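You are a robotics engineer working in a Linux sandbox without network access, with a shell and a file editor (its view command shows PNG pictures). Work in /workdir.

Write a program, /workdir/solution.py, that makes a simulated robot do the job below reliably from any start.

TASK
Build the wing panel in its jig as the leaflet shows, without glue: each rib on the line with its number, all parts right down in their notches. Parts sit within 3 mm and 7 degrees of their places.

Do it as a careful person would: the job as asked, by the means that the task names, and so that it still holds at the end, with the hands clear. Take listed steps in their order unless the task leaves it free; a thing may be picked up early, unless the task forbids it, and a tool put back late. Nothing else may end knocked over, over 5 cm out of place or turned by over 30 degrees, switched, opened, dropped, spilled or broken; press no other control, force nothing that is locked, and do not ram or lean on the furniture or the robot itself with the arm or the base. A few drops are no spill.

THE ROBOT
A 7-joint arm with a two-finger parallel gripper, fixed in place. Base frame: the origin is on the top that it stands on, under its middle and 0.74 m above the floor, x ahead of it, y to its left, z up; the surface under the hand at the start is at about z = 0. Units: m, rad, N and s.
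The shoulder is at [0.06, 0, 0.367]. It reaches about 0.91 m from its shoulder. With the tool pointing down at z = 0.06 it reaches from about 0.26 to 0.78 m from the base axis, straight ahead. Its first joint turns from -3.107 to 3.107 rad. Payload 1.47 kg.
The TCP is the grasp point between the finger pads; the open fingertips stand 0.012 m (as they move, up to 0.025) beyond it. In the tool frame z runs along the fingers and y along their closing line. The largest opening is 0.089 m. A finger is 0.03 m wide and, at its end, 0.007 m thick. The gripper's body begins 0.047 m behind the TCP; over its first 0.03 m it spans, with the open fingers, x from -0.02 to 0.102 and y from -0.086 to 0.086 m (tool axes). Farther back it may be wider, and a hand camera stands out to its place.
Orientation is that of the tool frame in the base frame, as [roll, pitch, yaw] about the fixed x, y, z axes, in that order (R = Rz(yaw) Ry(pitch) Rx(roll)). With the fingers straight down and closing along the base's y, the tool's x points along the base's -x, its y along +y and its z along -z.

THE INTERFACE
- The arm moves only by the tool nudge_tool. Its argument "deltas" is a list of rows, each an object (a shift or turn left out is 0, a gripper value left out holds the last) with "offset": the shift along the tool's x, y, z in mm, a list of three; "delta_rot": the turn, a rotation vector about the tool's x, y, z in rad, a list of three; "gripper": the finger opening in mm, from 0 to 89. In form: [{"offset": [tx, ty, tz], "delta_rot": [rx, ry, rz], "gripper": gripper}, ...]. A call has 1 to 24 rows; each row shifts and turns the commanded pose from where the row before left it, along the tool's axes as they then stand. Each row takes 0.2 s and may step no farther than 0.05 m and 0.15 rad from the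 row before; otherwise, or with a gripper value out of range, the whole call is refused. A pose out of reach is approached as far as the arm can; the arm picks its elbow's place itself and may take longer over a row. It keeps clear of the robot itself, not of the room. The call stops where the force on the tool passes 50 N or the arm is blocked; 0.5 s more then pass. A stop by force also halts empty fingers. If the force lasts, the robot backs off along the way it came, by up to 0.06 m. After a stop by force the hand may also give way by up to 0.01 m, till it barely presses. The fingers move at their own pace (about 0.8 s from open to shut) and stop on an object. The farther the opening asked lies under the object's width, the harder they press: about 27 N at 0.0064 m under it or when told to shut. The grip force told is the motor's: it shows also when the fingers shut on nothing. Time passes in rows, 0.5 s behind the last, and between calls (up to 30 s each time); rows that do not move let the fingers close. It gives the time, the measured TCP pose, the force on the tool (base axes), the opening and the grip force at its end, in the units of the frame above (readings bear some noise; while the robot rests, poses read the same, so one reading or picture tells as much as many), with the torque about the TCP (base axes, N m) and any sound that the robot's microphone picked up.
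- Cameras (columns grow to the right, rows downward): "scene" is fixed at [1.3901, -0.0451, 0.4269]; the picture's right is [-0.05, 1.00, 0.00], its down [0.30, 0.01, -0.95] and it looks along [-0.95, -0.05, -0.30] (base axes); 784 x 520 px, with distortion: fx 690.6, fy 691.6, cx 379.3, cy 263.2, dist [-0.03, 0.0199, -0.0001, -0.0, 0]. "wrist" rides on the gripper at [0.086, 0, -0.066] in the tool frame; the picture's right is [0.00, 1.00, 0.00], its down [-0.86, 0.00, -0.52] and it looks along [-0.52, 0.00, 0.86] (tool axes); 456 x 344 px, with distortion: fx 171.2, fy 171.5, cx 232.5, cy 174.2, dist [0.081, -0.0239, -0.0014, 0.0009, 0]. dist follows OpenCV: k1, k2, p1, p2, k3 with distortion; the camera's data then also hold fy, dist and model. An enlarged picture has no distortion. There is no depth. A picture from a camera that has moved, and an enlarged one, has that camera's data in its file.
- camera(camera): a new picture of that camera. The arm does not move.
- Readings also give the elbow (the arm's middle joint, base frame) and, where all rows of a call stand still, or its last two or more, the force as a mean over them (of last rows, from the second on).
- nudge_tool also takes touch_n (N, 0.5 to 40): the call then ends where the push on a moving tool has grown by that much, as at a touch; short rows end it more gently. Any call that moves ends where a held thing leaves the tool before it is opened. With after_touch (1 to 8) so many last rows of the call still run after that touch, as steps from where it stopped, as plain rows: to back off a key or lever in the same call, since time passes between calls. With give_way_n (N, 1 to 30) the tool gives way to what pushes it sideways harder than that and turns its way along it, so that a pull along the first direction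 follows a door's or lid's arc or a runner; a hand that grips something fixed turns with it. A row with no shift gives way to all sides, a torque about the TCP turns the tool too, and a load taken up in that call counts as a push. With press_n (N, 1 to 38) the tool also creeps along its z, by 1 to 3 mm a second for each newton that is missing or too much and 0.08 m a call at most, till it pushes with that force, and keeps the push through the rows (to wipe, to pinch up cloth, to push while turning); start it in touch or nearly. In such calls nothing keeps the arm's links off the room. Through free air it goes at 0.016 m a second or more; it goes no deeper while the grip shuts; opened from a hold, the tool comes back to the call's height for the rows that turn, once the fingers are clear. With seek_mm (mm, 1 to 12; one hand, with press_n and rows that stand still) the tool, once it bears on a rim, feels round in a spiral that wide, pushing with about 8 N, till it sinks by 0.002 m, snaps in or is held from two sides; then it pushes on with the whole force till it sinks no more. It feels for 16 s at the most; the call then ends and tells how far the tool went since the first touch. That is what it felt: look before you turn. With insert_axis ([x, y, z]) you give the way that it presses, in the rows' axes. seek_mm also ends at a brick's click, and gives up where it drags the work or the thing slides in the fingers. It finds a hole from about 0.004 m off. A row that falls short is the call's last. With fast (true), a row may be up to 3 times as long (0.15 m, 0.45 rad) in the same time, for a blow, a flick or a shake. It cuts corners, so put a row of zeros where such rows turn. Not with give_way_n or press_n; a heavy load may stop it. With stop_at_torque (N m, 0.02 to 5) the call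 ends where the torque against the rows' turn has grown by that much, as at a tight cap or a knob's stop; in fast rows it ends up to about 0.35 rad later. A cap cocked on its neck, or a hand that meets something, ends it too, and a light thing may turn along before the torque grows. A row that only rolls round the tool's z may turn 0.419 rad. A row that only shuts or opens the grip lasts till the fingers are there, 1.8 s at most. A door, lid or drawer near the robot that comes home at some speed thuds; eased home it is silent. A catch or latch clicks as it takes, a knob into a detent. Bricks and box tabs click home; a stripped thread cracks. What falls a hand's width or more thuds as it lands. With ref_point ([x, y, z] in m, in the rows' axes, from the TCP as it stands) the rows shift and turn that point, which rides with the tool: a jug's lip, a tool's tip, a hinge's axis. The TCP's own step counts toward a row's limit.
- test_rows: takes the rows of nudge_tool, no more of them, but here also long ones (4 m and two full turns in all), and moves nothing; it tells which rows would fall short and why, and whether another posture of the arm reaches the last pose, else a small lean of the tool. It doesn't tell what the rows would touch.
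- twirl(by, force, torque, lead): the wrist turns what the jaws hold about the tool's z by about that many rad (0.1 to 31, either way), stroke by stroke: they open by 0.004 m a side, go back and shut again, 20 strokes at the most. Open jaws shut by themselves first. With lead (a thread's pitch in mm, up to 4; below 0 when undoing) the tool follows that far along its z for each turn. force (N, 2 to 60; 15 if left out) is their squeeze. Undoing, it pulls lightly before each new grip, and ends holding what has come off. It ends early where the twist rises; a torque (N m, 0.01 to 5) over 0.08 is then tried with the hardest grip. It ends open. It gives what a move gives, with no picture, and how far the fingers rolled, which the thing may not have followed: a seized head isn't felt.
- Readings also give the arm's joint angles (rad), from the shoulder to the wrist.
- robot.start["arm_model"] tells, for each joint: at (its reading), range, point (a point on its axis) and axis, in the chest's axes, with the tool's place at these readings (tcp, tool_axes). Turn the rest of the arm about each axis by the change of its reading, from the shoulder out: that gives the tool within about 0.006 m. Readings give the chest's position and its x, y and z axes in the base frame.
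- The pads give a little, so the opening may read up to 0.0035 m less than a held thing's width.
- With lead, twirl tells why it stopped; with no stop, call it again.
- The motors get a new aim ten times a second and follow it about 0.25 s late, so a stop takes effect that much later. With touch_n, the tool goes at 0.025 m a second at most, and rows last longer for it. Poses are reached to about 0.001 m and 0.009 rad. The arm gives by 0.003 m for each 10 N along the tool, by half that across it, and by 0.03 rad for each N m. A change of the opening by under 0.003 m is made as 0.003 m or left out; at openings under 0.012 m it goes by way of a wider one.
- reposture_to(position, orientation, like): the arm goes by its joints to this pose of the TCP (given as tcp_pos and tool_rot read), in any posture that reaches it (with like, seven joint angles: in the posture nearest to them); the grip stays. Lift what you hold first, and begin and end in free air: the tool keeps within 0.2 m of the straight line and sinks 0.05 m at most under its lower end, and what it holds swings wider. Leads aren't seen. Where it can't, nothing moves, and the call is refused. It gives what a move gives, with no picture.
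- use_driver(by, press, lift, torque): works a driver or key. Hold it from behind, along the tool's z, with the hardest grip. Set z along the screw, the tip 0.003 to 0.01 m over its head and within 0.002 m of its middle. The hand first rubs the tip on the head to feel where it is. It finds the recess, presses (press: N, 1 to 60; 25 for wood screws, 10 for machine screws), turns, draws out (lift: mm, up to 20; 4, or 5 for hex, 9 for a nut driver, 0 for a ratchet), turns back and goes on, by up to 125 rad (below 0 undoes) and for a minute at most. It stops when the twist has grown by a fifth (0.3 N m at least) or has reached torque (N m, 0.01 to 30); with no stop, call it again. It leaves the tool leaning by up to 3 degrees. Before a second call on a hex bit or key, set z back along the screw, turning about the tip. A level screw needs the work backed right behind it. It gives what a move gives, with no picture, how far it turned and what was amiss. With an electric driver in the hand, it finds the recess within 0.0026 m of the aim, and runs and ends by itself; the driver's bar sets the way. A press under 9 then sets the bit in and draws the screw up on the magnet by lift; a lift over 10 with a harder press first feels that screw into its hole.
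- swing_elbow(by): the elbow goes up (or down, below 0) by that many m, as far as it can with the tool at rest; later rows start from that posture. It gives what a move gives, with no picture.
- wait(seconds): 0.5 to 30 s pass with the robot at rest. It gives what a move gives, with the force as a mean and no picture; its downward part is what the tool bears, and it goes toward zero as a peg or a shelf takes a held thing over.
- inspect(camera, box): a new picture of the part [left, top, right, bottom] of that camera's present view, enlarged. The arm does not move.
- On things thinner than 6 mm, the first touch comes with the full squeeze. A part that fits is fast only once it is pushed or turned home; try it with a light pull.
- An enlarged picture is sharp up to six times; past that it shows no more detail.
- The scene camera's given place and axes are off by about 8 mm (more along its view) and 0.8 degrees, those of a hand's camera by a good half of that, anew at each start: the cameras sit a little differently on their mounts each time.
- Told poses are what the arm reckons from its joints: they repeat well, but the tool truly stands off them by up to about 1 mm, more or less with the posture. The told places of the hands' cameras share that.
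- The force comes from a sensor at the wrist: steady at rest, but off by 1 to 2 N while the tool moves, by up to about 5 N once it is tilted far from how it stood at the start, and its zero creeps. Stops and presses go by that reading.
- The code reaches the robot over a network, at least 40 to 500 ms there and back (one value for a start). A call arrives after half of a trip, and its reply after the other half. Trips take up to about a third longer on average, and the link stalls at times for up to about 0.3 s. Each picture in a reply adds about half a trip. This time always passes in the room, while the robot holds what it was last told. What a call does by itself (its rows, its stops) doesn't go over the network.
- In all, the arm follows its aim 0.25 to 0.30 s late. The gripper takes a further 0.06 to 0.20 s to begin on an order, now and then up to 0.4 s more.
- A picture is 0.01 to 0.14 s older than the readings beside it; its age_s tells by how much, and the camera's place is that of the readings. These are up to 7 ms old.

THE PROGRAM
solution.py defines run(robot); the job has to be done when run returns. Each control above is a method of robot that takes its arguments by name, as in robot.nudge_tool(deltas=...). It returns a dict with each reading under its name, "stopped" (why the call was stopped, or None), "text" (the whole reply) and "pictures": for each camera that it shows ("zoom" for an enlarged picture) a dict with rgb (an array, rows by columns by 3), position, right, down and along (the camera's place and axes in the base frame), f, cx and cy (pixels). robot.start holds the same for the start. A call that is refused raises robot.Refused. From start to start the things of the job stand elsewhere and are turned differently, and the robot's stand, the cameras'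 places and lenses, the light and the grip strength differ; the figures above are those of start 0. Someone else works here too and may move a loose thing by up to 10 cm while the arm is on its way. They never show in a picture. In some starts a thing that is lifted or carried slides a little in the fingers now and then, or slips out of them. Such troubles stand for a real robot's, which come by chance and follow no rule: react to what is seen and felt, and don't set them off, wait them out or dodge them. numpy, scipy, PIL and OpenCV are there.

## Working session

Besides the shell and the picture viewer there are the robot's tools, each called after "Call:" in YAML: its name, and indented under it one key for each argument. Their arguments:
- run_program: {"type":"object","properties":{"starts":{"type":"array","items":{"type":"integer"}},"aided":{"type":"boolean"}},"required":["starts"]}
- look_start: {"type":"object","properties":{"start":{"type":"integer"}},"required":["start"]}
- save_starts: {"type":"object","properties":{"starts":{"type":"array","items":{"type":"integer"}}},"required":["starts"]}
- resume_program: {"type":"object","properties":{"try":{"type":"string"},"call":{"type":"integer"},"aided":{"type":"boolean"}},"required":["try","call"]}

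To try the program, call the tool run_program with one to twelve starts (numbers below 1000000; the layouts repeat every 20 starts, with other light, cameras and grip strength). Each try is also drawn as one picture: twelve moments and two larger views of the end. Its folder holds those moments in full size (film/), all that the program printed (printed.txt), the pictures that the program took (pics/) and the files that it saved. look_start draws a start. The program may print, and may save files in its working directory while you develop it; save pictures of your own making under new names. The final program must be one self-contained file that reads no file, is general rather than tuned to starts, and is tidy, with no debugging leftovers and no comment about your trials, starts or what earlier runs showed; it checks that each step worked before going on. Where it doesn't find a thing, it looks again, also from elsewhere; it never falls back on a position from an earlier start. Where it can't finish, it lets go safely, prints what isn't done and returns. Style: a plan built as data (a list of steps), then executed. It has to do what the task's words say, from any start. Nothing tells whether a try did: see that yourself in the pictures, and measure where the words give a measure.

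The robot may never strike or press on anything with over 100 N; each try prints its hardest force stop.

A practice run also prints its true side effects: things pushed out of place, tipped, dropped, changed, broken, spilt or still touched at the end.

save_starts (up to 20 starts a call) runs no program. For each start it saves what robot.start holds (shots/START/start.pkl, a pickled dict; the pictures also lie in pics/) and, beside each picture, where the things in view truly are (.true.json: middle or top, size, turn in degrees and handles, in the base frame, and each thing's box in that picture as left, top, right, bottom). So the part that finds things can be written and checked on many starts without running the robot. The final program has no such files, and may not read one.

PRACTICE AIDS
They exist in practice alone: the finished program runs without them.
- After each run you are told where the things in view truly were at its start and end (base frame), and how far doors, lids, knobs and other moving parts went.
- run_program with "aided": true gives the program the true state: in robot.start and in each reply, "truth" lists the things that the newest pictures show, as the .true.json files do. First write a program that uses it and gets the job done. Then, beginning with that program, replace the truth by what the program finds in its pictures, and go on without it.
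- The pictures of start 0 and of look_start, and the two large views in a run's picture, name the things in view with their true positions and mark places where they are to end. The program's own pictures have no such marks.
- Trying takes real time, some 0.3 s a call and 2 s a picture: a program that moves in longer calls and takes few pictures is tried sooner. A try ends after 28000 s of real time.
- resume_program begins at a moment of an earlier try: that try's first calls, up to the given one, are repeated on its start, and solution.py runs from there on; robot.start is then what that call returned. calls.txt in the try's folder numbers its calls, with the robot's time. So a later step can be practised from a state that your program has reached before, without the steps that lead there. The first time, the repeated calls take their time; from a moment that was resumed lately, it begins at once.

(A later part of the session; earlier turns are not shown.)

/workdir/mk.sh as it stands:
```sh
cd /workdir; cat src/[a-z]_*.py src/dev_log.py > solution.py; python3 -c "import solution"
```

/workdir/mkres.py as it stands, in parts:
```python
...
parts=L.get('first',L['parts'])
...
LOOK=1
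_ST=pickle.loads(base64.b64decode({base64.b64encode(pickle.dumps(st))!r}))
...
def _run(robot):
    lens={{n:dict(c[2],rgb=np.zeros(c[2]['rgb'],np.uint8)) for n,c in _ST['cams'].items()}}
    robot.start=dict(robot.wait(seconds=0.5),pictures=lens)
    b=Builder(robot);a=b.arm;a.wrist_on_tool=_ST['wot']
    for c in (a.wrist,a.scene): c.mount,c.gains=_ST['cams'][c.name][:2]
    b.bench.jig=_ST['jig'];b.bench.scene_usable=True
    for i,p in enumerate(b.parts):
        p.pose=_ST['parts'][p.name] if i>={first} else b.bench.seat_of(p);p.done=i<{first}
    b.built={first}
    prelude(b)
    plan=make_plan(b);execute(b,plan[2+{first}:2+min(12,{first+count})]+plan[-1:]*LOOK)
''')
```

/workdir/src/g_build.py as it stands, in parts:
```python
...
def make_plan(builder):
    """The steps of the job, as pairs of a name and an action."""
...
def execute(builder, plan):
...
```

```bash
cd /workdir && cat > tmp/pre.py <<'E'
def prelude(b):
    for p in b.parts: p.home=_ST['parts'][p.name]
    b.parts[6].pose=None; b.parts[6].left_at=np.array([0.455,0.091,0.02])
E
python3 mkres.py runs/058_start167 6 1 tmp/pre.py && python3 -c "import solution"; cat src/a_geom.py
```

```text
"""Builds the wing panel in its jig.

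Lengths are in metres, save the drawings of the jig and the parts, which are in
millimetres. Poses are 4 x 4 matrices. The jig's frame lies on the plan, in the
middle of the spar's line: x runs from rib 1 to rib 8, y toward the trailing
edge, z up. Every part has x along its length and z = 0 at its underside.
"""
import contextlib
import functools
import itertools

import cv2
import numpy as np
from scipy import ndimage
from scipy.spatial import ConvexHull, distance
from scipy.spatial.transform import Rotation

MM = 0.001


# ---------------------------------------------------------------- poses

def frame(position=(0, 0, 0), turn=(0, 0, 0)):
    """The pose with this position and this rotation vector."""
    pose = np.eye(4)
    pose[:3, :3] = Rotation.from_rotvec(turn).as_matrix()
    pose[:3, 3] = position
    return pose


def inverse(pose):
    return np.linalg.inv(pose)


def carry(pose, points):
    """Points given in a pose's frame, in the frame that the pose is given in."""
    return np.asarray(points, float) @ pose[:3, :3].T + pose[:3, 3]


def step_between(start, end):
    """Shift and rotation vector from one pose to another, in the first one's axes."""
    step = inverse(start) @ end
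    return np.r_[step[:3, 3], Rotation.from_matrix(step[:3, :3]).as_rotvec()]


def stepped(pose, step):
    return pose @ frame(step[:3], step[3:])


def raised(pose, height):
    return frame((0, 0, height)) @ pose


def half_turned(pose):
    return pose @ frame(turn=(0, 0, np.pi))


def heading_of(pose):
    return np.arctan2(pose[1, 0], pose[0, 0])


def wrapped(angle):
    return (angle + np.pi) % (2 * np.pi) - np.pi


def unit(vectors):
    return vectors / np.maximum(np.linalg.norm(vectors, axis=-1, keepdims=True), 1e-12)


def pointing_down(position, heading):
    """The tool's pose with the fingers straight down and its x along the heading."""
    return frame(position, (0, 0, heading)) @ frame(turn=(np.pi, 0, 0))


# ---------------------------------------------------------------- shapes

class Shape:
    """A union of convex solids, each given by its corners in millimetres."""

    def __init__(self, solids, colour=None):
        self.colour = colour
        self.solids = [np.asarray(corners, float) * MM for corners in solids]
        self.corners = np.vstack(self.solids)
        hulls = [ConvexHull(corners) for corners in self.solids]
        faces = [np.unique(hull.equations.round(7), axis=0) for hull in hulls]
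        most = max(map(len, faces))
        self.planes = np.array([np.resize(planes, (most, 4)) for planes in faces])
        if colour:
            self.sample_edges(hulls)

    def sample_edges(self, hulls):
        """Points along the outer edges, with each one's direction and two face normals."""
        samples = []
        for hull in hulls:
            for i, neighbours in enumerate(hull.neighbors):
                for j in neighbours[neighbours > i]:
                    normals = hull.equations[[i, j], :3]
                    if normals[0] @ normals[1] > 0.9999:
                        continue
                    a, b = hull.points[np.intersect1d(hull.simplices[i], hull.simplices[j])]
                    length = np.linalg.norm(b - a)
                    if length < 2.5 * MM:
                        continue
                    count = int(max(2.2 * np.sqrt(length / MM), length / (5 * MM)))
                    for share in (np.arange(count) + 1) / (count + 1):
                        samples.append((a + share * (b - a), (b - a) / length, *normals))
        samples = np.array(samples)
        exposed = np.ones(len(samples), bool)
        for own, other in ((2, 3), (3, 2)):
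            normal = samples[:, own]
            inward = unit(normal * np.sum(normal * samples[:, other], 1, keepdims=True)
                          - samples[:, other])
            exposed &= ~self.holds(samples[:, 0] + (0.2 * inward + 0.05 * normal) * MM)
        samples = samples[exposed]
        self.points, self.tangents, self.normals = samples[:, 0], samples[:, 1], samples[:, 2:]

    def heights(self, points):
        """How far each point lies outside each face of each solid."""
        return np.einsum('ni,spi->nsp', points, self.planes[..., :3]) + self.planes[..., 3]

    def holds(self, points, margin=0.0):
        return (self.heights(points).max(2) < margin).any(1)

    def cuts(self, pose, starts, ends):
        """Which of the segments pass through the shape at that pose."""
        first, last = (self.heights(carry(inverse(pose), points)) for points in (starts, ends))
        with np.errstate(divide='ignore', invalid='ignore'):
            share = first / (first - last)
        enter = np.where(last < first, share, 0).max(2)
        leave = np.where(last > first, share, 1).min(2)
        beside = ((first > 0) & (last > 0)).any(2)
        return ((enter < leave) & ~beside).any(1)


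def box(xs, ys, zs):
    return list(itertools.product(xs, ys, zs))


# ---------------------------------------------------------------- the kit

RIB_LINES = (np.arange(8) - 3.5) * 42
HALF_SPAN = 161
LEADING_LINE = -42.5
TRAILING_LINE = 94.7
SWEEP = np.arctan(-0.1396)
TOP_SPAR_HEIGHT = 17
PLAN_HEIGHT = 12 * MM
TEETH = list(zip(np.r_[-HALF_SPAN, RIB_LINES + 2.45], np.r_[RIB_LINES - 2.45, HALF_SPAN]))


def tooth(span, ys, tops):
    """The wood between two notches of an edge strip; its upper corners are eased."""
    return [corner for y, top in zip(ys, tops) for x, ease in zip(span, (1.5, -1.5))
            for corner in ((x, y, 0), (x, y, top - 1.5), (x + ease, y, top))]


def leading_edge():
    nose = [(-6.5, 0), (0.5, 0), (0.5, 14), (-2.5, 13), (-5.2, 11), (-6.5, 8)]
    body = [(x, y, z) for x in (-HALF_SPAN, HALF_SPAN) for y, z in nose]
    return Shape([body] + [tooth(span, (0.5, 6.5), (14, 14)) for span in TEETH], 'wood')


def trailing_edge():
    body = [(x, y, z) for x in (-HALF_SPAN, HALF_SPAN)
            for y, top in ((-0.5, 11), (6.5, 9.5)) for z in (0, top)]
    solids = [body] + [tooth(span, (-6.5, -0.5), (11, 11)) for span in TEETH]
    sweep_back = np.array([[1, 0, 0], [np.tan(SWEEP), 1, 0], [0, 0, 1]])
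    to_own_axes = frame(turn=(0, 0, -SWEEP))[:3, :3] @ sweep_back
    return Shape([np.array(solid) @ to_own_axes.T for solid in solids], 'wood')


def spar():
    return Shape([box((-HALF_SPAN, HALF_SPAN), (-4, 4), (0, 8))], 'wood')


def rib(number):
    """x runs from the spar notches toward the nose."""
    tail = -78.2 - (7 - number) * 5.86
    front = [(4.4, 1.3), (5.7, 0), (40.1, 0), (41.4, 1.3), (41.4, 13.5), (32.3, 18.8),
             (19.7, 23.4), (5.9, 25), (4.4, 23.5)]
    web = [(-4.4, 8.2), (4.4, 8.2), (4.4, 17), (-4.4, 17)]
    rear = [(-4.4, 1.3), (-5.7, 0), (tail + 1.3, 0), (tail, 1.3), (tail, 11.2),
            (tail * 2 / 3, 18.2), (tail * 0.3, 23.5), (-5.9, 25), (-4.4, 23.5)]
    return Shape([[(x, y, z) for x, z in outline for y in (-2, 2)]
                  for outline in (front, web, rear)], 'wood')


def jig_blocks():
    """The red blocks that hold the strips; the side toward the strip is eased."""
    def block(place, turn, half_length, width, height):
        section = [(0, 0), (width, 0), (width, height), (2, height), (0, height - 2)]
        corners = [(x, y, z) for x in (-half_length, half_length) for y, z in section]
        return carry(frame((*place, 0), (0, 0, turn)), corners)

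    blocks = []
    for line, half, sweep in ((LEADING_LINE, 6.5, 0), (0, 4, 0), (TRAILING_LINE, 6.5, SWEEP)):
        for end in (-1, 1):
            for side in (-1, 1):
                place = (126 * end, line + 126 * end * np.tan(sweep) + side * (half + 0.45))
                blocks.append(block(place, sweep + (side < 0) * np.pi, 7, 6, 5))
            place = (161.5 * end, line + 165 * end * np.tan(sweep))
            blocks.append(block(place, -end * np.pi / 2, half, 7, 6))
    return Shape(blocks, 'red')


BLOCKS = jig_blocks()
LINES = Shape([box((x - 1, x + 1), (-36, TRAILING_LINE - 6.5 + x * np.tan(SWEEP)), (-0.02, 0))
               for x in RIB_LINES], 'blue')
RIM = Shape([box(xs, ys, (-12, -0.1)) for xs, ys in (
    ((-185, 185), (-59, -52)), ((-185, 185), (127.5, 134)),
    ((-185, -178), (-59, 134)), ((178, 185), (-59, 134)))], 'wood')


def fingertip_depth(opening):
    """How far the fingertips stand beyond the TCP; they swing out as they close."""
    return np.sqrt(0.055 ** 2 - (opening / 2 - 0.009) ** 2) - 0.030


@functools.lru_cache(maxsize=32)
def hand(opening):
    """The gripper in the tool's frame."""
    pad, tip = opening / 2 / MM, fingertip_depth(opening) / MM
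    solids = [box((-45, 45), (-65, 65), (-150, -47))]
    for side in (-1, 1):
        solids += [box((-15, 15), (side * pad, side * (pad + 7)), (tip - 8, tip)),
                   box((-15, 15), (side * pad, side * (pad + 14)), (tip - 50, tip - 8)),
                   [(x, side * y, z) for x in (-18, 18) for y, z in
                    ((pad, tip - 42), (pad + 22, tip - 42), (pad + 54, -42), (0, -50))]]
    return Shape(solids)


class Part:
    """A part of the kit: its shape, its seat in the jig, and where it was last seen."""

    def __init__(self, name, shape, seat):
        self.name, self.shape, self.seat = name, shape, seat
        self.low, self.high = shape.corners.min(0), shape.corners.max(0)
        self.length = self.high[0] - self.low[0]
        self.middle = (self.low + self.high) / 2
        self.width = self.high[1] - self.low[1]
        self.is_rib, self.is_spar = 'rib' in name, 'spar' in name
        self.pose = None
        self.home = None            # its pose before it was first taken
        self.left_at = None         # where the hand last let go of it, or lost it
        self.done = False


def kit():
    """The parts, in the order in which the leaflet builds them."""
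    spruce = spar()
    return [Part('leading edge', leading_edge(), frame((0, LEADING_LINE * MM, 0))),
            Part('lower spar', spruce, frame()),
            Part('trailing edge', trailing_edge(), frame((0, TRAILING_LINE * MM, 0), (0, 0, SWEEP))),
            *(Part(f'rib {i + 1}', rib(i + 1), frame((x * MM, 0, 0), (0, 0, -np.pi / 2)))
              for i, x in enumerate(RIB_LINES)),
            Part('top spar', spruce, frame((0, 0, TOP_SPAR_HEIGHT * MM)))]
```

Call:
resume_program:
  try: "058_start167"
  call: 315

```text
start 167: the program ran to its end; ended at 480 s after 20 calls; force stops 0; side effects: none; picture: runs/059_start167/film.png
truly, at the start (base frame, m): leading edge middle [0.645, -0.037, 0.019], turned 136.0 degrees; trailing edge middle [0.569, -0.114, 0.018], turned 136.0 degrees; spruce spar middle [0.62, -0.063, 0.016], turned 136.0 degrees; spruce spar middle [0.594, -0.089, 0.016], turned 136.0 degrees; wing rib middle [0.682, -0.389, 0.019], turned 135.0 degrees; wing rib middle [0.257, 0.036, 0.019], turned 106.0 degrees; wing rib middle [0.71, -0.409, 0.019], turned 135.0 degrees; wing rib middle [0.64, -0.334, 0.019], turned 135.0 degrees; wing rib middle [0.247, 0.104, 0.019], turned 106.0 degrees; wing rib middle [0.668, -0.354, 0.019], turned 135.0 degrees; wing rib middle [0.281, 0.008, 0.019], turned 106.0 degrees; wing rib middle [0.265, 0.074, 0.019], turned 106.0 degrees; rib holder middle [0.267, 0.057, 0.007], turned 106.0 degrees; stick rest middle [0.607, -0.076, 0.006], turned 136.0 degrees
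truly, at the end (base frame, m): leading edge middle [0.511, -0.147, 0.019], turned 135.0 degrees; trailing edge middle [0.414, -0.244, 0.018], turned 127.0 degrees; spruce spar middle [0.62, -0.063, 0.016], turned 136.0 degrees; spruce spar middle [0.481, -0.177, 0.016], turned 135.0 degrees; wing rib middle [0.559, -0.307, 0.025], turned 135.0 degrees; wing rib middle [0.532, -0.275, 0.025], turned 135.0 degrees; wing rib middle [0.505, -0.243, 0.025], turned 135.0 degrees; wing rib middle [0.454, 0.091, 0.011], turned 15.0 degrees; wing rib middle [0.248, 0.103, 0.019], turned 106.0 degrees; wing rib middle [0.67, -0.357, 0.019], turned 136.0 degrees; wing rib middle [0.281, 0.006, 0.019], turned 106.0 degrees; wing rib middle [0.265, 0.073, 0.019], turned 106.0 degrees; leaflet middle [0.282, -0.371, 0.133], turned 139.0 degrees; stick rest middle [0.607, -0.076, 0.006], turned 136.0 degrees; rib holder middle [0.685, -0.367, 0.007], turned 136.0 degrees; rib holder middle [0.268, 0.055, 0.007], turned 106.0 degrees
The wing panel is built.
```

```bash
cd /workdir && python3 - <<'E'
s=open('mkres.py').read()
s=s.replace("plan=make_plan(b);execute(b,plan[2+{first}:2+min(12,{first+count})]+plan[-1:]*LOOK)","plan=make_plan(b);names=['seat the '+p.name for p in b.parts[{first}:{first+count}]];execute(b,[s for s in plan if s[0] in names]+plan[-1:]*LOOK)")
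open('mkres.py','w').write(s)
E
python3 mkres.py runs/058_start167 6 1 tmp/pre.py && python3 -c "import solution"; cat src/c_arm.py src/d_cal.py
```

```text
# ---------------------------------------------------------------- the arm

SHOULDER = np.array([0.06, 0, 0.367])
WRIST_OFFSET = (0.247, 0.076)       # of the wrist from the TCP: along the tool and across it
STRETCH = (0.185, 0.642)            # the usable distances from the shoulder to the wrist
SHUT = 1.5 * MM                     # the fingers hold nothing at a smaller opening
GIVE = (0.15 * MM, 0.3 * MM)        # of the arm for each newton: across the tool and along it


class Trouble(Exception):
    """Something did not go as planned; the step may be tried again."""


def in_reach(pose):
    arm = pose[:3, 3] - SHOULDER
    along = arm @ pose[:3, 2]
    across = np.sqrt(max(arm @ arm - along ** 2, 0))
    return STRETCH[0] <= np.hypot(along - WRIST_OFFSET[0], across - WRIST_OFFSET[1]) <= STRETCH[1]


def bearing_of(position):
    return np.arctan2(position[1] - SHOULDER[1], position[0] - SHOULDER[0])


def leaned_into_reach(pose):
    """The pose, leaned toward or away from the robot as little as brings it into reach."""
    bearing = bearing_of(pose[:3, 3])
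    axis = pose[:3, :3].T @ (np.sin(bearing), -np.cos(bearing), 0)
    for lean in sorted(np.arange(-60, 61) / 100, key=abs):
        if in_reach(pose @ frame(turn=axis * lean)):
            return pose @ frame(turn=axis * lean)
    return pose


def drawn_into_reach(pose):
    """The pose, shifted toward or away from the robot as little as brings it into easy reach."""
    bearing = bearing_of(pose[:3, 3])
    for shift in sorted(np.arange(-80, 81) / 200, key=abs):
        shifted = frame((shift * np.cos(bearing), shift * np.sin(bearing), 0)) @ pose
        if in_reach(shifted) and np.linalg.norm((shifted[:3, 3] - SHOULDER)[:2]) > 0.26:
            return shifted
    return pose


def way_between(start, end):
    """Poses along a straight line; the hand turns the way round that its last joint allows."""
    ends = []
    for pose in (start, end):
        bearing = bearing_of(pose[:3, 3])
        heading = bearing + wrapped(heading_of(pose) - bearing)
        lean = step_between(inverse(pose), inverse(pointing_down(pose[:3, 3], heading)))[3:]
        ends.append(np.r_[pose[:3, 3], heading, lean])
    change = ends[1] - ends[0]
    count = int(max(np.linalg.norm(change[:3]) / 0.04, np.linalg.norm(change[3:]) / 0.13)) + 1
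    stops = (ends[0] + change * i / count for i in range(1, count))
    return [leaned_into_reach(frame(stop[:3], stop[4:]) @ pointing_down((0, 0, 0), stop[3]))
            for stop in stops] + [end]


class Arm:
    """Moves the tool by poses, and takes pictures."""

    def __init__(self, robot):
        self.robot = robot
        self.note(robot.start)
        self.aim = self.at          # the pose that the next row starts from
        pictures = robot.start['pictures']
        self.wrist, self.scene = (Camera(name, pictures[name]) for name in ('wrist', 'scene'))
        self.wrist_on_tool = inverse(self.at) @ told_pose(pictures['wrist'])

    def call(self, control, **arguments):
        try:
            return getattr(self.robot, control)(**arguments)
        except self.robot.Refused as refusal:
            self.aim = self.at
            raise Trouble(str(refusal)) from refusal

    def note(self, reply):
        self.at = frame(reply['tcp_pos'], Rotation.from_euler('xyz', reply['tool_rot']).as_rotvec())
        self.opening = reply['opening']
        self.force = np.array(reply['wrist_force'])
        self.joints = reply['joint angles']
        self.stopped = reply['stopped']
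        self.time = reply['time_s']

    def follow(self, poses, opening=None, stride=0.045, opening_row=0, **options):
        """Goes through the poses. Tells whether it got through without being stopped."""
        rows = []
        for pose in poses:
            step = step_between(self.aim, pose)
            count = int(max(np.linalg.norm(step[:3]) / stride, np.linalg.norm(step[3:]) / 0.145)) + 1
            for i in range(count):
                turned = Rotation.from_rotvec(step[3:] * i / count).inv().apply(step[:3])
                rows.append({'offset': (turned / count / MM).tolist(),
                             'delta_rot': (step[3:] / count).tolist()})
            self.aim = pose
        if opening is not None:
            rows[opening_row]['gripper'] = opening / MM
        for first in range(0, len(rows), 24):
            self.note(self.call('nudge_tool', deltas=rows[first:first + 24], **options))
            if self.stopped:
                self.aim = self.at
                return False
        return True

    def go(self, *poses, opening=None):
        """Moves through free air, and makes sure that it has arrived."""
        for _ in range(3):
            stops = [self.aim, *poses]
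            way = [pose for pair in zip(stops, stops[1:]) for pose in way_between(*pair)]
            if not self.follow(way, opening):
                raise Trouble(self.stopped)
            miss = step_between(self.at, self.aim)
            if np.linalg.norm(miss[:3]) < 2.5 * MM and np.linalg.norm(miss[3:]) < 0.02:
                return
            self.aim, poses = self.at, poses[-1:]
        raise Trouble('the arm did not get where it was sent')

    def lifted_to(self, height):
        """The present pose, or that above it at the height if that is higher."""
        return leaned_into_reach(raised(self.aim, max(height - self.aim[2, 3], 0)))

    def travel(self, pose, height, opening=None):
        """Goes up to at least that height, across, and down to the pose."""
        height = max(height, pose[2, 3])
        self.go(self.lifted_to(height), leaned_into_reach(raised(pose, height - pose[2, 3])), pose,
                opening=opening)

    def grip(self, opening):
        self.follow([self.aim], opening)

    def weigh(self):
        """The upward force on the tool at rest."""
        self.note(self.call('wait', seconds=0.8))
        return self.force[2]

    def press_down(self, pose, firm):
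        """Goes straight down until it bears lightly at the pose, or with the firm force before
        that, and yields to what guides it sideways. Tells by how much it has stayed too high."""
        idle, self.aim = self.force, self.at
        self.follow([raised(pose, self.at[2, 3] - pose[2, 3] - 3 * MM), raised(pose, MM)],
                    stride=0.003, touch_n=min(firm, 8))
        for _ in range(15):
            push, gap = self.force - idle, self.at[2, 3] - pose[2, 3]
            log('  ease', np.round((self.at - pose)[:3, 3] / MM, 1), np.round(push, 1))
            if push[2] > (3 if gap < MM else firm) or gap < -2.5 * MM or self.opening < SHUT:
                break
            self.follow([frame((*(push[:2] * GIVE[0]), -2 * MM)) @ self.aim], stride=0.0021)
        self.follow([raised(self.aim, max(push[2] - 1, 0) * GIVE[1])])
        return gap

    def raise_elbow(self, position, heading):
        """Goes to a pose in free air, in the plain posture with the elbow straight up."""
        bearing = bearing_of(position)
        like = [bearing, 0.3, 0, 2, 0, 1, wrapped(bearing - heading)]
        self.note(self.call('reposture_to', position=list(position), like=like,
                            orientation=[np.pi, 0, heading]))
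        self.aim = self.at

    def shoot(self, camera, points=None):
        """A picture of the given points, enlarged as far as they allow."""
        part = [0, 0, *camera.lens['rgb'].shape[1::-1]]
        if points is not None:
            told = self.at @ self.wrist_on_tool if camera is self.wrist else told_pose(camera.lens)
            part = camera.box_round(told, points)
        picture = self.call('inspect', camera=camera.name, box=part)['pictures']['zoom']
        return Shot(camera, picture, self.at, self.opening)


# ---------------------------------------------------------------- calibration

JIG_MARKS = (BLOCKS, LINES)


def balance_white(shot, jig=None):
    """Sets the camera's gains so that the plan's paper is grey; until the jig has been found,
    the brightest pixels stand in for it."""
    if jig is None:
        brightness = shot.raw.sum(2)
        colours = shot.raw[brightness >= np.percentile(brightness, 95)]
    else:
        grid = box(np.linspace(-150, 150, 30), np.linspace(-30, 90, 12), (0,))
        pixels = shot.project(carry(jig, np.array(grid) * MM))[0]
        colours = sample(shot.raw, pixels[None, shot.within(pixels)])[0]
    paper = np.median(colours, axis=0)
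    shot.camera.gains = paper.mean() / paper


def calibrate(shots, jig, jig_spread):
    """Finds the mount of the shots' camera from the marks on the jig; gives the jig's pose
    and how well its blocks agree with the shots."""
    camera, prior, edges = shots[0].camera, jig, []
    for shot in shots:
        seen = best_shift(shot, BLOCKS, jig, 0.035)
        seen = fit([shot], [BLOCKS], seen, [0.01] * 3 + [0.015] * 3, (7, 5, 3))[0]
        edges += fit([shot], JIG_MARKS, seen, [0.005] * 3 + [0.01] * 3, (3, 2, 1))[1]
        jig = adjust(jig, prior, jig_spread, edges, camera, rounds=10)
    for reach in (2, 1, 1):
        edges = [Edges(shot, shape, jig, reach * MM) for shot in shots for shape in JIG_MARKS]
        jig = adjust(jig, prior, jig_spread, edges, camera)
    return jig, agreement(edges[::2])
```

Call:
resume_program:
  try: "058_start167"
  call: 315

```text
start 167: the program ran to its end; ended at 627 s after 112 calls; force stops 0; side effects: none; picture: runs/060_start167/film.png
truly, at the start (base frame, m): leading edge middle [0.645, -0.037, 0.019], turned 136.0 degrees; trailing edge middle [0.569, -0.114, 0.018], turned 136.0 degrees; spruce spar middle [0.62, -0.063, 0.016], turned 136.0 degrees; spruce spar middle [0.594, -0.089, 0.016], turned 136.0 degrees; wing rib middle [0.682, -0.389, 0.019], turned 135.0 degrees; wing rib middle [0.257, 0.036, 0.019], turned 106.0 degrees; wing rib middle [0.71, -0.409, 0.019], turned 135.0 degrees; wing rib middle [0.64, -0.334, 0.019], turned 135.0 degrees; wing rib middle [0.247, 0.104, 0.019], turned 106.0 degrees; wing rib middle [0.668, -0.354, 0.019], turned 135.0 degrees; wing rib middle [0.281, 0.008, 0.019], turned 106.0 degrees; wing rib middle [0.265, 0.074, 0.019], turned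 106.0 degrees; rib holder middle [0.267, 0.057, 0.007], turned 106.0 degrees; stick rest middle [0.607, -0.076, 0.006], turned 136.0 degrees
truly, at the end (base frame, m): leading edge middle [0.511, -0.147, 0.019], turned 135.0 degrees; trailing edge middle [0.414, -0.244, 0.018], turned 127.0 degrees; spruce spar middle [0.62, -0.063, 0.016], turned 136.0 degrees; spruce spar middle [0.481, -0.177, 0.016], turned 135.0 degrees; wing rib middle [0.559, -0.307, 0.025], turned 135.0 degrees; wing rib middle [0.532, -0.275, 0.025], turned 135.0 degrees; wing rib middle [0.504, -0.243, 0.025], turned 135.0 degrees; wing rib middle [0.477, -0.211, 0.025], turned 135.0 degrees; wing rib middle [0.248, 0.103, 0.019], turned 106.0 degrees; wing rib middle [0.67, -0.357, 0.019], turned 136.0 degrees; wing rib middle [0.281, 0.006, 0.019], turned 106.0 degrees; wing rib middle [0.265, 0.073, 0.019], turned 106.0 degrees; leaflet middle [0.282, -0.371, 0.133], turned 139.0 degrees; stick rest middle [0.607, -0.076, 0.006], turned 136.0 degrees; rib holder middle [0.685, -0.367, 0.007], turned 136.0 degrees; rib holder middle [0.268, 0.055, 0.007], turned 106.0 degrees
The wing panel is built.
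```

```bash
cd /workdir && cut -c1-180 runs/060_start167/log.txt; cat src/b_vision.py
```

```text
[1] rib 4
[7]        | rib 4 7827 0.97 0.97 [ 0.07  0.   -1.  ] 106 | rib 6 7367 0.89 0.90 [ 0.07  0.01 -1.  ] 106 | rib 4 6586 0.62 0.60 [-0.04  0.01  1.  ] 106
[7]   identify [0.455 0.09  0.018] rib 4 0.97
[7]   misfit 333.0
[7]   roll 180 [ 208. -171.   -1.]
[7]   any grasp -0.005 [-0.078  0.     0.     0.   ]
[11]   hover 1.0 [ 0.1 -0.3 -0.4 -0.1 -0.   0.2]
[14]   ease [0.1 0.1 1.7] [-0.1  0.   0.2]
[15]   ease [0.4 0.2 1.4] [-1.2 -0.2  4.7]
[18]   shut 0.004 [ 0.1  0.3 -2.5  3.6 -3.   0.5] [0.4 0.5 0.6]
[20]   load -0.1
[23]   ease [ 0.3 -0.3  1.3] [ 0.2 -0.3  0.3]
[24]   ease [ 0.3 -0.4 -0.6] [ 0.1 -0.3  0.8]
[25]   ease [ 0.5 -0.4 -0.9] [-1.3 -0.5  5. ]
[38]        | rib 4 11344 0.97 0.98 [-0.    1.   -0.01] 93 | rib 6 10698 0.83 0.83 [-0.01  1.   -0.02] 93 | rib 4 10766 0.65 0.60 [ 0.02  0.73 -0.68] 92
[38]   identify [0.43  0.1   0.018] rib 4 0.97
[38]   misfit 350.5
[38]   roll 91 [ 232. -160.  -10.]
[42]   hover 0.95 [-0.2  0.6  0.1 -0.   0.   2. ]
[45]   ease [ 0.4 -0.3  1.2] [-0.2 -0.2 -0.2]
[46]   ease [ 0.2 -0.4 -0. ] [-0.9 -0.2  1.4]
[47]   ease [ 0.4 -0.4 -0.1] [-0.9 -1.1  6.8]
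[50]   shut 0.0248 [ 0.3 -0.7 -1.7 -0.6 -5.   7.2] [ 1.8 -0.2  3.2]
[52]   load 0.0
[56]   tipped 101.0 0.004
[59]   ease [ 0.1 -0.4  1.5] [ 0.3  0.6 -0.4]
[60]   ease [-0.  -0.3  0.2] [-0.6  0.4  1.8]
[61]   ease [ 0.1 -0.3  0.2] [-2.7 -0.1  8.2]
[73]        | rib 4 7552 0.97 0.96 [ 0. -0.  1.] -76 | rib 6 6864 0.91 0.91 [-0.01  0.    1.  ] -76 | rib 4 6354 0.61 0.53 [0.01 0.01 1.  ] 104
[73]   identify [0.448 0.103 0.018] rib 4 0.96
[73]   misfit 428.5
[73]   roll 0 [ 220. -173.    0.]
[73]   grasp [ 0.004 -0.025  0.     0.     0.   ]
[75]   hover 1.0 [ 0.3  0.1  0.7 -0.1  0.2  0.8]
[78]   shut 0.004 [-0.5  0.3 -1.3 -6.   1.  -2.9] [0.8 0.6 0.7]
[80]   load 0.1
[83]   in hand 0.85 0 0 [-0.5 -0.  -3.  -0.   3.   0. ]
[85]   ease [ 0.4 -0.   3. ] [-1.4  0.4  3.8]
[86]   ease [ 0.4 -0.   2.9] [-1.8  0.4  7.2]
[87]   ease [ 0.5 -0.   2.9] [-3.4  2.5 12. ]
[88]   ease [ 0.6 -0.   2.9] [-4.1  1.6 15.8]
[98]        | rib 4 18010 0.99 0.89 [ 0. -0.  1.] 45
[98]   refit rib 4 [1.   1.   0.95] [ 0.3 -0.7  0.2 -2.  -2.1  5. ]
[98]   misfit 1.2
[111]   over leading edge 0.86 0.87 0.4
[111]   over lower spar 0.85 0.89 1.0
[111]   over trailing edge 0.92 0.92 0.7
[111]   over rib 1 0.97 0.93 0.8
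[111]   over rib 2 0.97 0.95 0.5
[111]   over rib 3 0.95 0.91 0.6
[111]   over rib 4 0.86 0.81 1.5


# ---------------------------------------------------------------- pictures

class Camera:
    """One of the robot's cameras, with what has been learnt about it."""

    def __init__(self, name, picture):
        self.name = name
        self.lens = picture
        self.mount = np.eye(4)      # from its told pose to its true one
        self.gains = np.ones(3)     # make the plan's paper grey

    def box_round(self, told, points):
        """The part of the view that holds these points, from that told pose."""
        local = carry(inverse(told @ self.mount), points)
        ahead = local[:, :2] / np.maximum(local[:, 2:], 0.01)
        square = np.minimum(np.sum(ahead ** 2, 1, keepdims=True), 3)
        k1, k2 = self.lens.get('dist', (0, 0))[:2]
        pixels = (ahead * (1 + k1 * square + k2 * square ** 2) * self.lens['f']
                  + (self.lens['cx'], self.lens['cy']))
        size = np.array(self.lens['rgb'].shape[1::-1])
        low, high = np.clip(pixels.min(0), 0, size), np.clip(pixels.max(0), 0, size)
        half = size * np.clip(np.max((high - low) / size), 1 / 6, 1) / 2
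        middle = np.clip((low + high) / 2, half, size - half)
        return [int(round(value)) for value in (*(middle - half), *(middle + half))]


def told_pose(picture):
    pose = frame(picture['position'])
    axes = np.column_stack([picture[name] for name in ('right', 'down', 'along')])
    pose[:3, :3] = Rotation.from_matrix(axes).as_matrix()
    return pose


def likeness(rgb, colour):
    """How much each white-balanced pixel looks like wood, red or blue, from 0 to 1."""
    red, green, blue = np.moveaxis(rgb / (rgb.sum(-1, keepdims=True) + 20), -1, 0)
    if colour == 'wood':
        value = (np.minimum(red - blue, 2.5 * (green - blue) - 0.3 * (red - green)) - 0.025) / 0.06
    elif colour == 'red':
        value = (red - green - np.abs(green - blue) * 1.5 - 0.05) / 0.1
    else:
        value = (blue - red - 0.012) / 0.05
    return np.clip(value, 0, 1)


class Shot:
    """An undistorted picture, with the gripper as it stood then."""

    def __init__(self, camera, picture, tool, opening):
        self.camera = camera
        self.told = told_pose(picture)
        self.f = picture['f']
        self.centre = np.array([picture['cx'], picture['cy']])
        self.raw = np.asarray(picture['rgb'], np.float32)
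        self.size = np.array(self.raw.shape[1::-1])
        self.gripper = (hand(opening), tool)

    @property
    def pose(self):
        return self.told @ self.camera.mount

    @property
    def rgb(self):
        return self.raw * self.camera.gains.astype(np.float32)

    def project(self, points):
        """Pixels of the points, and their depths."""
        local = carry(inverse(self.pose), points)
        depth = np.maximum(local[..., 2], 1e-3)
        return local[..., :2] / depth[..., None] * self.f + self.centre, depth

    def on_level(self, pixels, height):
        """Where the rays of these pixels meet the level at that height."""
        rays = np.c_[(pixels - self.centre) / self.f, np.ones(len(pixels))] @ self.pose[:3, :3].T
        return self.pose[:3, 3] + rays * ((height - self.pose[2, 3]) / rays[:, 2:])

    def grid(self, height, pitch):
        """Points on the level at that height, round the middle of the picture."""
        x, y = self.on_level(self.size[None] / 2, height)[0, :2]
        offsets = np.arange(-0.35, 0.35, pitch)
        return np.dstack(np.broadcast_arrays(x + offsets, y + offsets[:, None], height))

    def within(self, pixels, margin=0):
        return np.all((pixels >= margin) & (pixels <= self.size - 1 - margin), axis=-1)

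    def mask(self, shape, pose):
        """The pixels that the shape covers."""
        mask = np.zeros(self.size[::-1], np.uint8)
        for corners in shape.solids:
            pixels = np.clip(self.project(carry(pose, corners))[0], -20000, 20000)
            outline = cv2.convexHull((pixels * 16).round().astype(np.int32))
            cv2.fillConvexPoly(mask, outline, 1, shift=4)
        return mask > 0


def sample(image, pixels):
    return cv2.remap(image, pixels.astype(np.float32), None, cv2.INTER_LINEAR)


class Edges:
    """Where a shot shows the edges of a shape that is thought to be at a pose.

    Each edge point that is found gives a plane through the camera in which
    that point of the shape has to lie.
    """

    def __init__(self, shot, shape, pose, reach, others=()):
        self.shot = shot
        eye = carry(inverse(pose), shot.pose[:3, 3])
        sight = unit(eye - shape.points)
        facing = np.einsum('nfi,ni->nf', shape.normals, sight)
        outline = facing.prod(1) <= 0
        crease = (facing.min(1) > 0.15) & (np.prod(shape.normals, 1).sum(1) < 0.5)
        fine = reach <= 1.5 * MM and shape.colour == 'wood'
        pixels, depth = shot.project(carry(pose, shape.points))
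        chosen = np.flatnonzero((outline | (crease & fine)) & shot.within(pixels, 4)
                                & (np.abs(np.sum(sight * shape.tangents, 1)) < 0.94))
        outward = unit(shape.normals[chosen].sum(1))
        beside = carry(pose, shape.points[chosen] + 0.1 * MM * outward)
        ray = unit(beside - shot.pose[:3, 3])
        aside = beside + 2.5 * MM * unit(np.cross(ray, np.cross(outward @ pose[:3, :3].T, ray)))
        hidden, backed = np.zeros((2, len(chosen)), bool)
        for other, place in [(shape, pose), shot.gripper, *others]:
            hidden |= other.cuts(place, beside, shot.pose[None, :3, 3])
            if other.colour == shape.colour:
                backed |= other.cuts(place, beside, beside + 0.15 * ray)
                if place is not pose:       # a close neighbour shades the edge
                    backed |= other.cuts(place, aside - 0.05 * ray, aside + 0.05 * ray)
        clear = outline[chosen] & ~backed
        keep = ~hidden & (clear | fine)
        chosen, clear, outward = chosen[keep], clear[keep], outward[keep]

        points, pixels = shape.points[chosen], pixels[chosen]
        along = unit(shot.project(carry(pose, points + MM * shape.tangents[chosen]))[0] - pixels)
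        across = along[:, ::-1] * (1, -1)
        out = shot.project(carry(pose, points + 0.1 * MM * outward))[0] - pixels
        across *= np.where(np.sum(out * across, 1) < 0, -1, 1)[:, None]
        pixel_size = depth[chosen] / shot.f
        shift, found = self.trace(shape.colour, pixels, along, across, clear,
                                  reach / pixel_size + 1)

        met = found & (np.abs(shift) < 0.3 * MM / pixel_size + 0.8)
        self.expected = np.array([clear.sum(), (~clear).sum()])
        self.met = np.array([met[clear].sum(), met[~clear].sum()])
        seen = (pixels + shift[:, None] * across - shot.centre) / shot.f
        self.planes = unit(np.c_[across, -np.sum(across * seen, 1)])[found]
        self.points = points[found]
        self.noise = 0.15 * MM + 0.4 * pixel_size[found] + 0.2 * reach
        self.worth = min(1, 12 / max(found.sum(), 1))      # neighbouring points err alike

    def trace(self, colour, pixels, along, across, clear, reach):
        """Searches across each edge; gives the shift in pixels and whether it was found."""
        if not len(pixels):
            return np.zeros(0), np.zeros(0, bool)
        span = int(min(reach.max(), 60)) + 4
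        shifts = np.arange(-span, span + 1)
        tracks = pixels[:, None] + shifts[:, None] * across[:, None]
        rgb = self.shot.rgb
        colours = np.mean([sample(rgb, tracks + side * along[:, None]) for side in (-1, 0, 1)], 0)
        slope = np.linalg.norm(ndimage.gaussian_filter1d(colours, 0.7, axis=1, order=1), axis=2)
        contrast = slope / (np.linalg.norm(colours, axis=2) + 40)
        like = likeness(colours, colour)
        inside = np.maximum(np.roll(like, 1, 1), np.roll(like, 2, 1))
        outside = np.minimum(np.roll(like, -2, 1), np.roll(like, -3, 1))
        peak = (slope >= np.roll(slope, 1, 1)) & (slope > np.roll(slope, -1, 1))
        merit = np.where(clear[:, None], (inside - outside > 0.4) * np.sqrt(contrast),
                         (inside > 0.5) * (contrast > 0.03) * contrast)
        merit *= peak * (np.abs(shifts) <= np.minimum(reach, span - 4)[:, None])
        merit *= self.shot.within(tracks, 3) * np.exp(-(shifts / reach[:, None]) ** 2)
        rows, best = np.arange(len(pixels)), merit.argmax(1)
        before, top, after = (slope[rows, (best + i) % len(shifts)] for i in (-1, 0, 1))
        fraction = (after - before) / np.maximum(2 * (2 * top - before - after), 1e-6)
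        return shifts[best] + np.clip(fraction, -0.5, 0.5), merit[rows, best] > 0


def adjust(pose, prior, spread, edges, camera=None, rounds=4):
    """The pose that best explains the edges, given a prior pose and its spread.

    With a camera, its mount is improved as well. Every shot may be off by a
    little on its own, as the arm's told pose is.
    """
    shots = list(dict.fromkeys(found.shot for found in edges))
    slack = np.zeros((len(shots), 6))
    mount_spread = np.array([0.015] * 6 if camera else [1e-7] * 6)
    stiffness = np.r_[spread, mount_spread, ([0.3 * MM] * 3 + [0.001] * 3) * len(shots)] ** -2.0
    for remaining in range(rounds, 0, -1):
        mount = step_between(np.eye(4), camera.mount) if camera else np.zeros(6)
        matrix = np.diag(stiffness)
        pull = -stiffness * np.r_[-step_between(pose, prior), mount, slack.ravel()]
        for found in edges:
            index = shots.index(found.shot)
            to_camera = inverse(stepped(found.shot.pose, slack[index])) @ pose
            seen = carry(to_camera, found.points)
            misses = np.sum(seen * found.planes, 1)
            normals = found.planes @ to_camera[:3, :3]
            by_camera = -np.c_[found.planes, np.cross(seen, found.planes)]
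            slopes = np.c_[normals, np.cross(found.points, normals),
                           by_camera * (found.shot.camera is camera), by_camera]
            weights = found.worth / (found.noise ** 2 + (misses / max(remaining - 3, 1) ** 2) ** 2)
            columns = np.r_[:12, 12 + 6 * index:18 + 6 * index]
            matrix[np.ix_(columns, columns)] += slopes.T @ (slopes * weights[:, None])
            pull[columns] -= slopes.T @ (misses * weights)
        change = np.linalg.solve(matrix, pull)
        pose = stepped(pose, change[:6])
        slack += change[12:].reshape(-1, 6)
        if camera:
            camera.mount = stepped(camera.mount, change[6:12])
    return pose


def fit(shots, shapes, pose, spread, reaches, others=()):
    """Moves shapes that share a pose onto their edges in the shots, from coarse to fine."""
    prior = pose
    for reach in reaches:
        edges = [Edges(shot, shape, pose, reach * MM, others) for shot in shots for shape in shapes]
        pose = adjust(pose, prior, spread, edges)
    return pose, [Edges(shot, shape, pose, MM, others) for shot in shots for shape in shapes]


def agreement(edges, inner=0.0):
    """The share of the outline that was seen where it should be; edges against the shape's
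    own colour count by the given weight."""
    met, expected = (sum(getattr(found, name) @ (1, inner) for found in edges)
                     for name in ('met', 'expected'))
    return met / max(expected, 20)


def best_shift(shot, shape, pose, reach):
    """The pose shifted across the view to where the shape's colour matches best."""
    depth = shot.project(pose[:3, 3])[1]
    span = int(reach * shot.f / depth)
    drawn = cv2.GaussianBlur(shot.mask(shape, pose).astype(np.float32), (0, 0), span / 15)
    like = np.pad(likeness(shot.rgb, shape.colour), span)
    shift = np.array(cv2.minMaxLoc(cv2.matchTemplate(like, drawn, cv2.TM_CCORR))[3]) - span
    return frame(shot.pose[:3, :2] @ shift * depth / shot.f) @ pose


def spot_jig(shot):
    """The jig's rough pose from the pattern of its red blocks, or None."""
    red = (likeness(shot.rgb, 'red') > 0.5).astype(np.uint8)
    _, _, stats, middles = cv2.connectedComponentsWithStats(red)
    area = stats[1:, cv2.CC_STAT_AREA] * (shot.pose[2, 3] / shot.f / MM) ** 2
    spots = shot.on_level(middles[1:][(area > 12) & (area < 400)][:80], PLAN_HEIGHT + 4 * MM)
    spots = spots[:, 0] + 1j * spots[:, 1]
    blocks = np.array([complex(*corners.mean(0)[:2]) for corners in BLOCKS.solids])
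    most, pose = 10, None
    for a, b in itertools.combinations(blocks, 2):
        if abs(b - a) < 0.24:
            continue
        turns = (spots[None] - spots[:, None]) / (b - a)
        for i, j in np.argwhere(np.abs(np.abs(turns) - 1) < 0.07):
            places = spots[i] + (blocks - a) * turns[i, j]
            misses = np.abs(places[:, None] - spots).min(1)
            votes = np.sum(np.clip(1.5 - misses / (5 * MM), 0, 1))
            if votes > most:
                origin = spots[i] - a * turns[i, j]
                most = votes
                pose = frame((origin.real, origin.imag, PLAN_HEIGHT), (0, 0, np.angle(turns[i, j])))
    return pose
```

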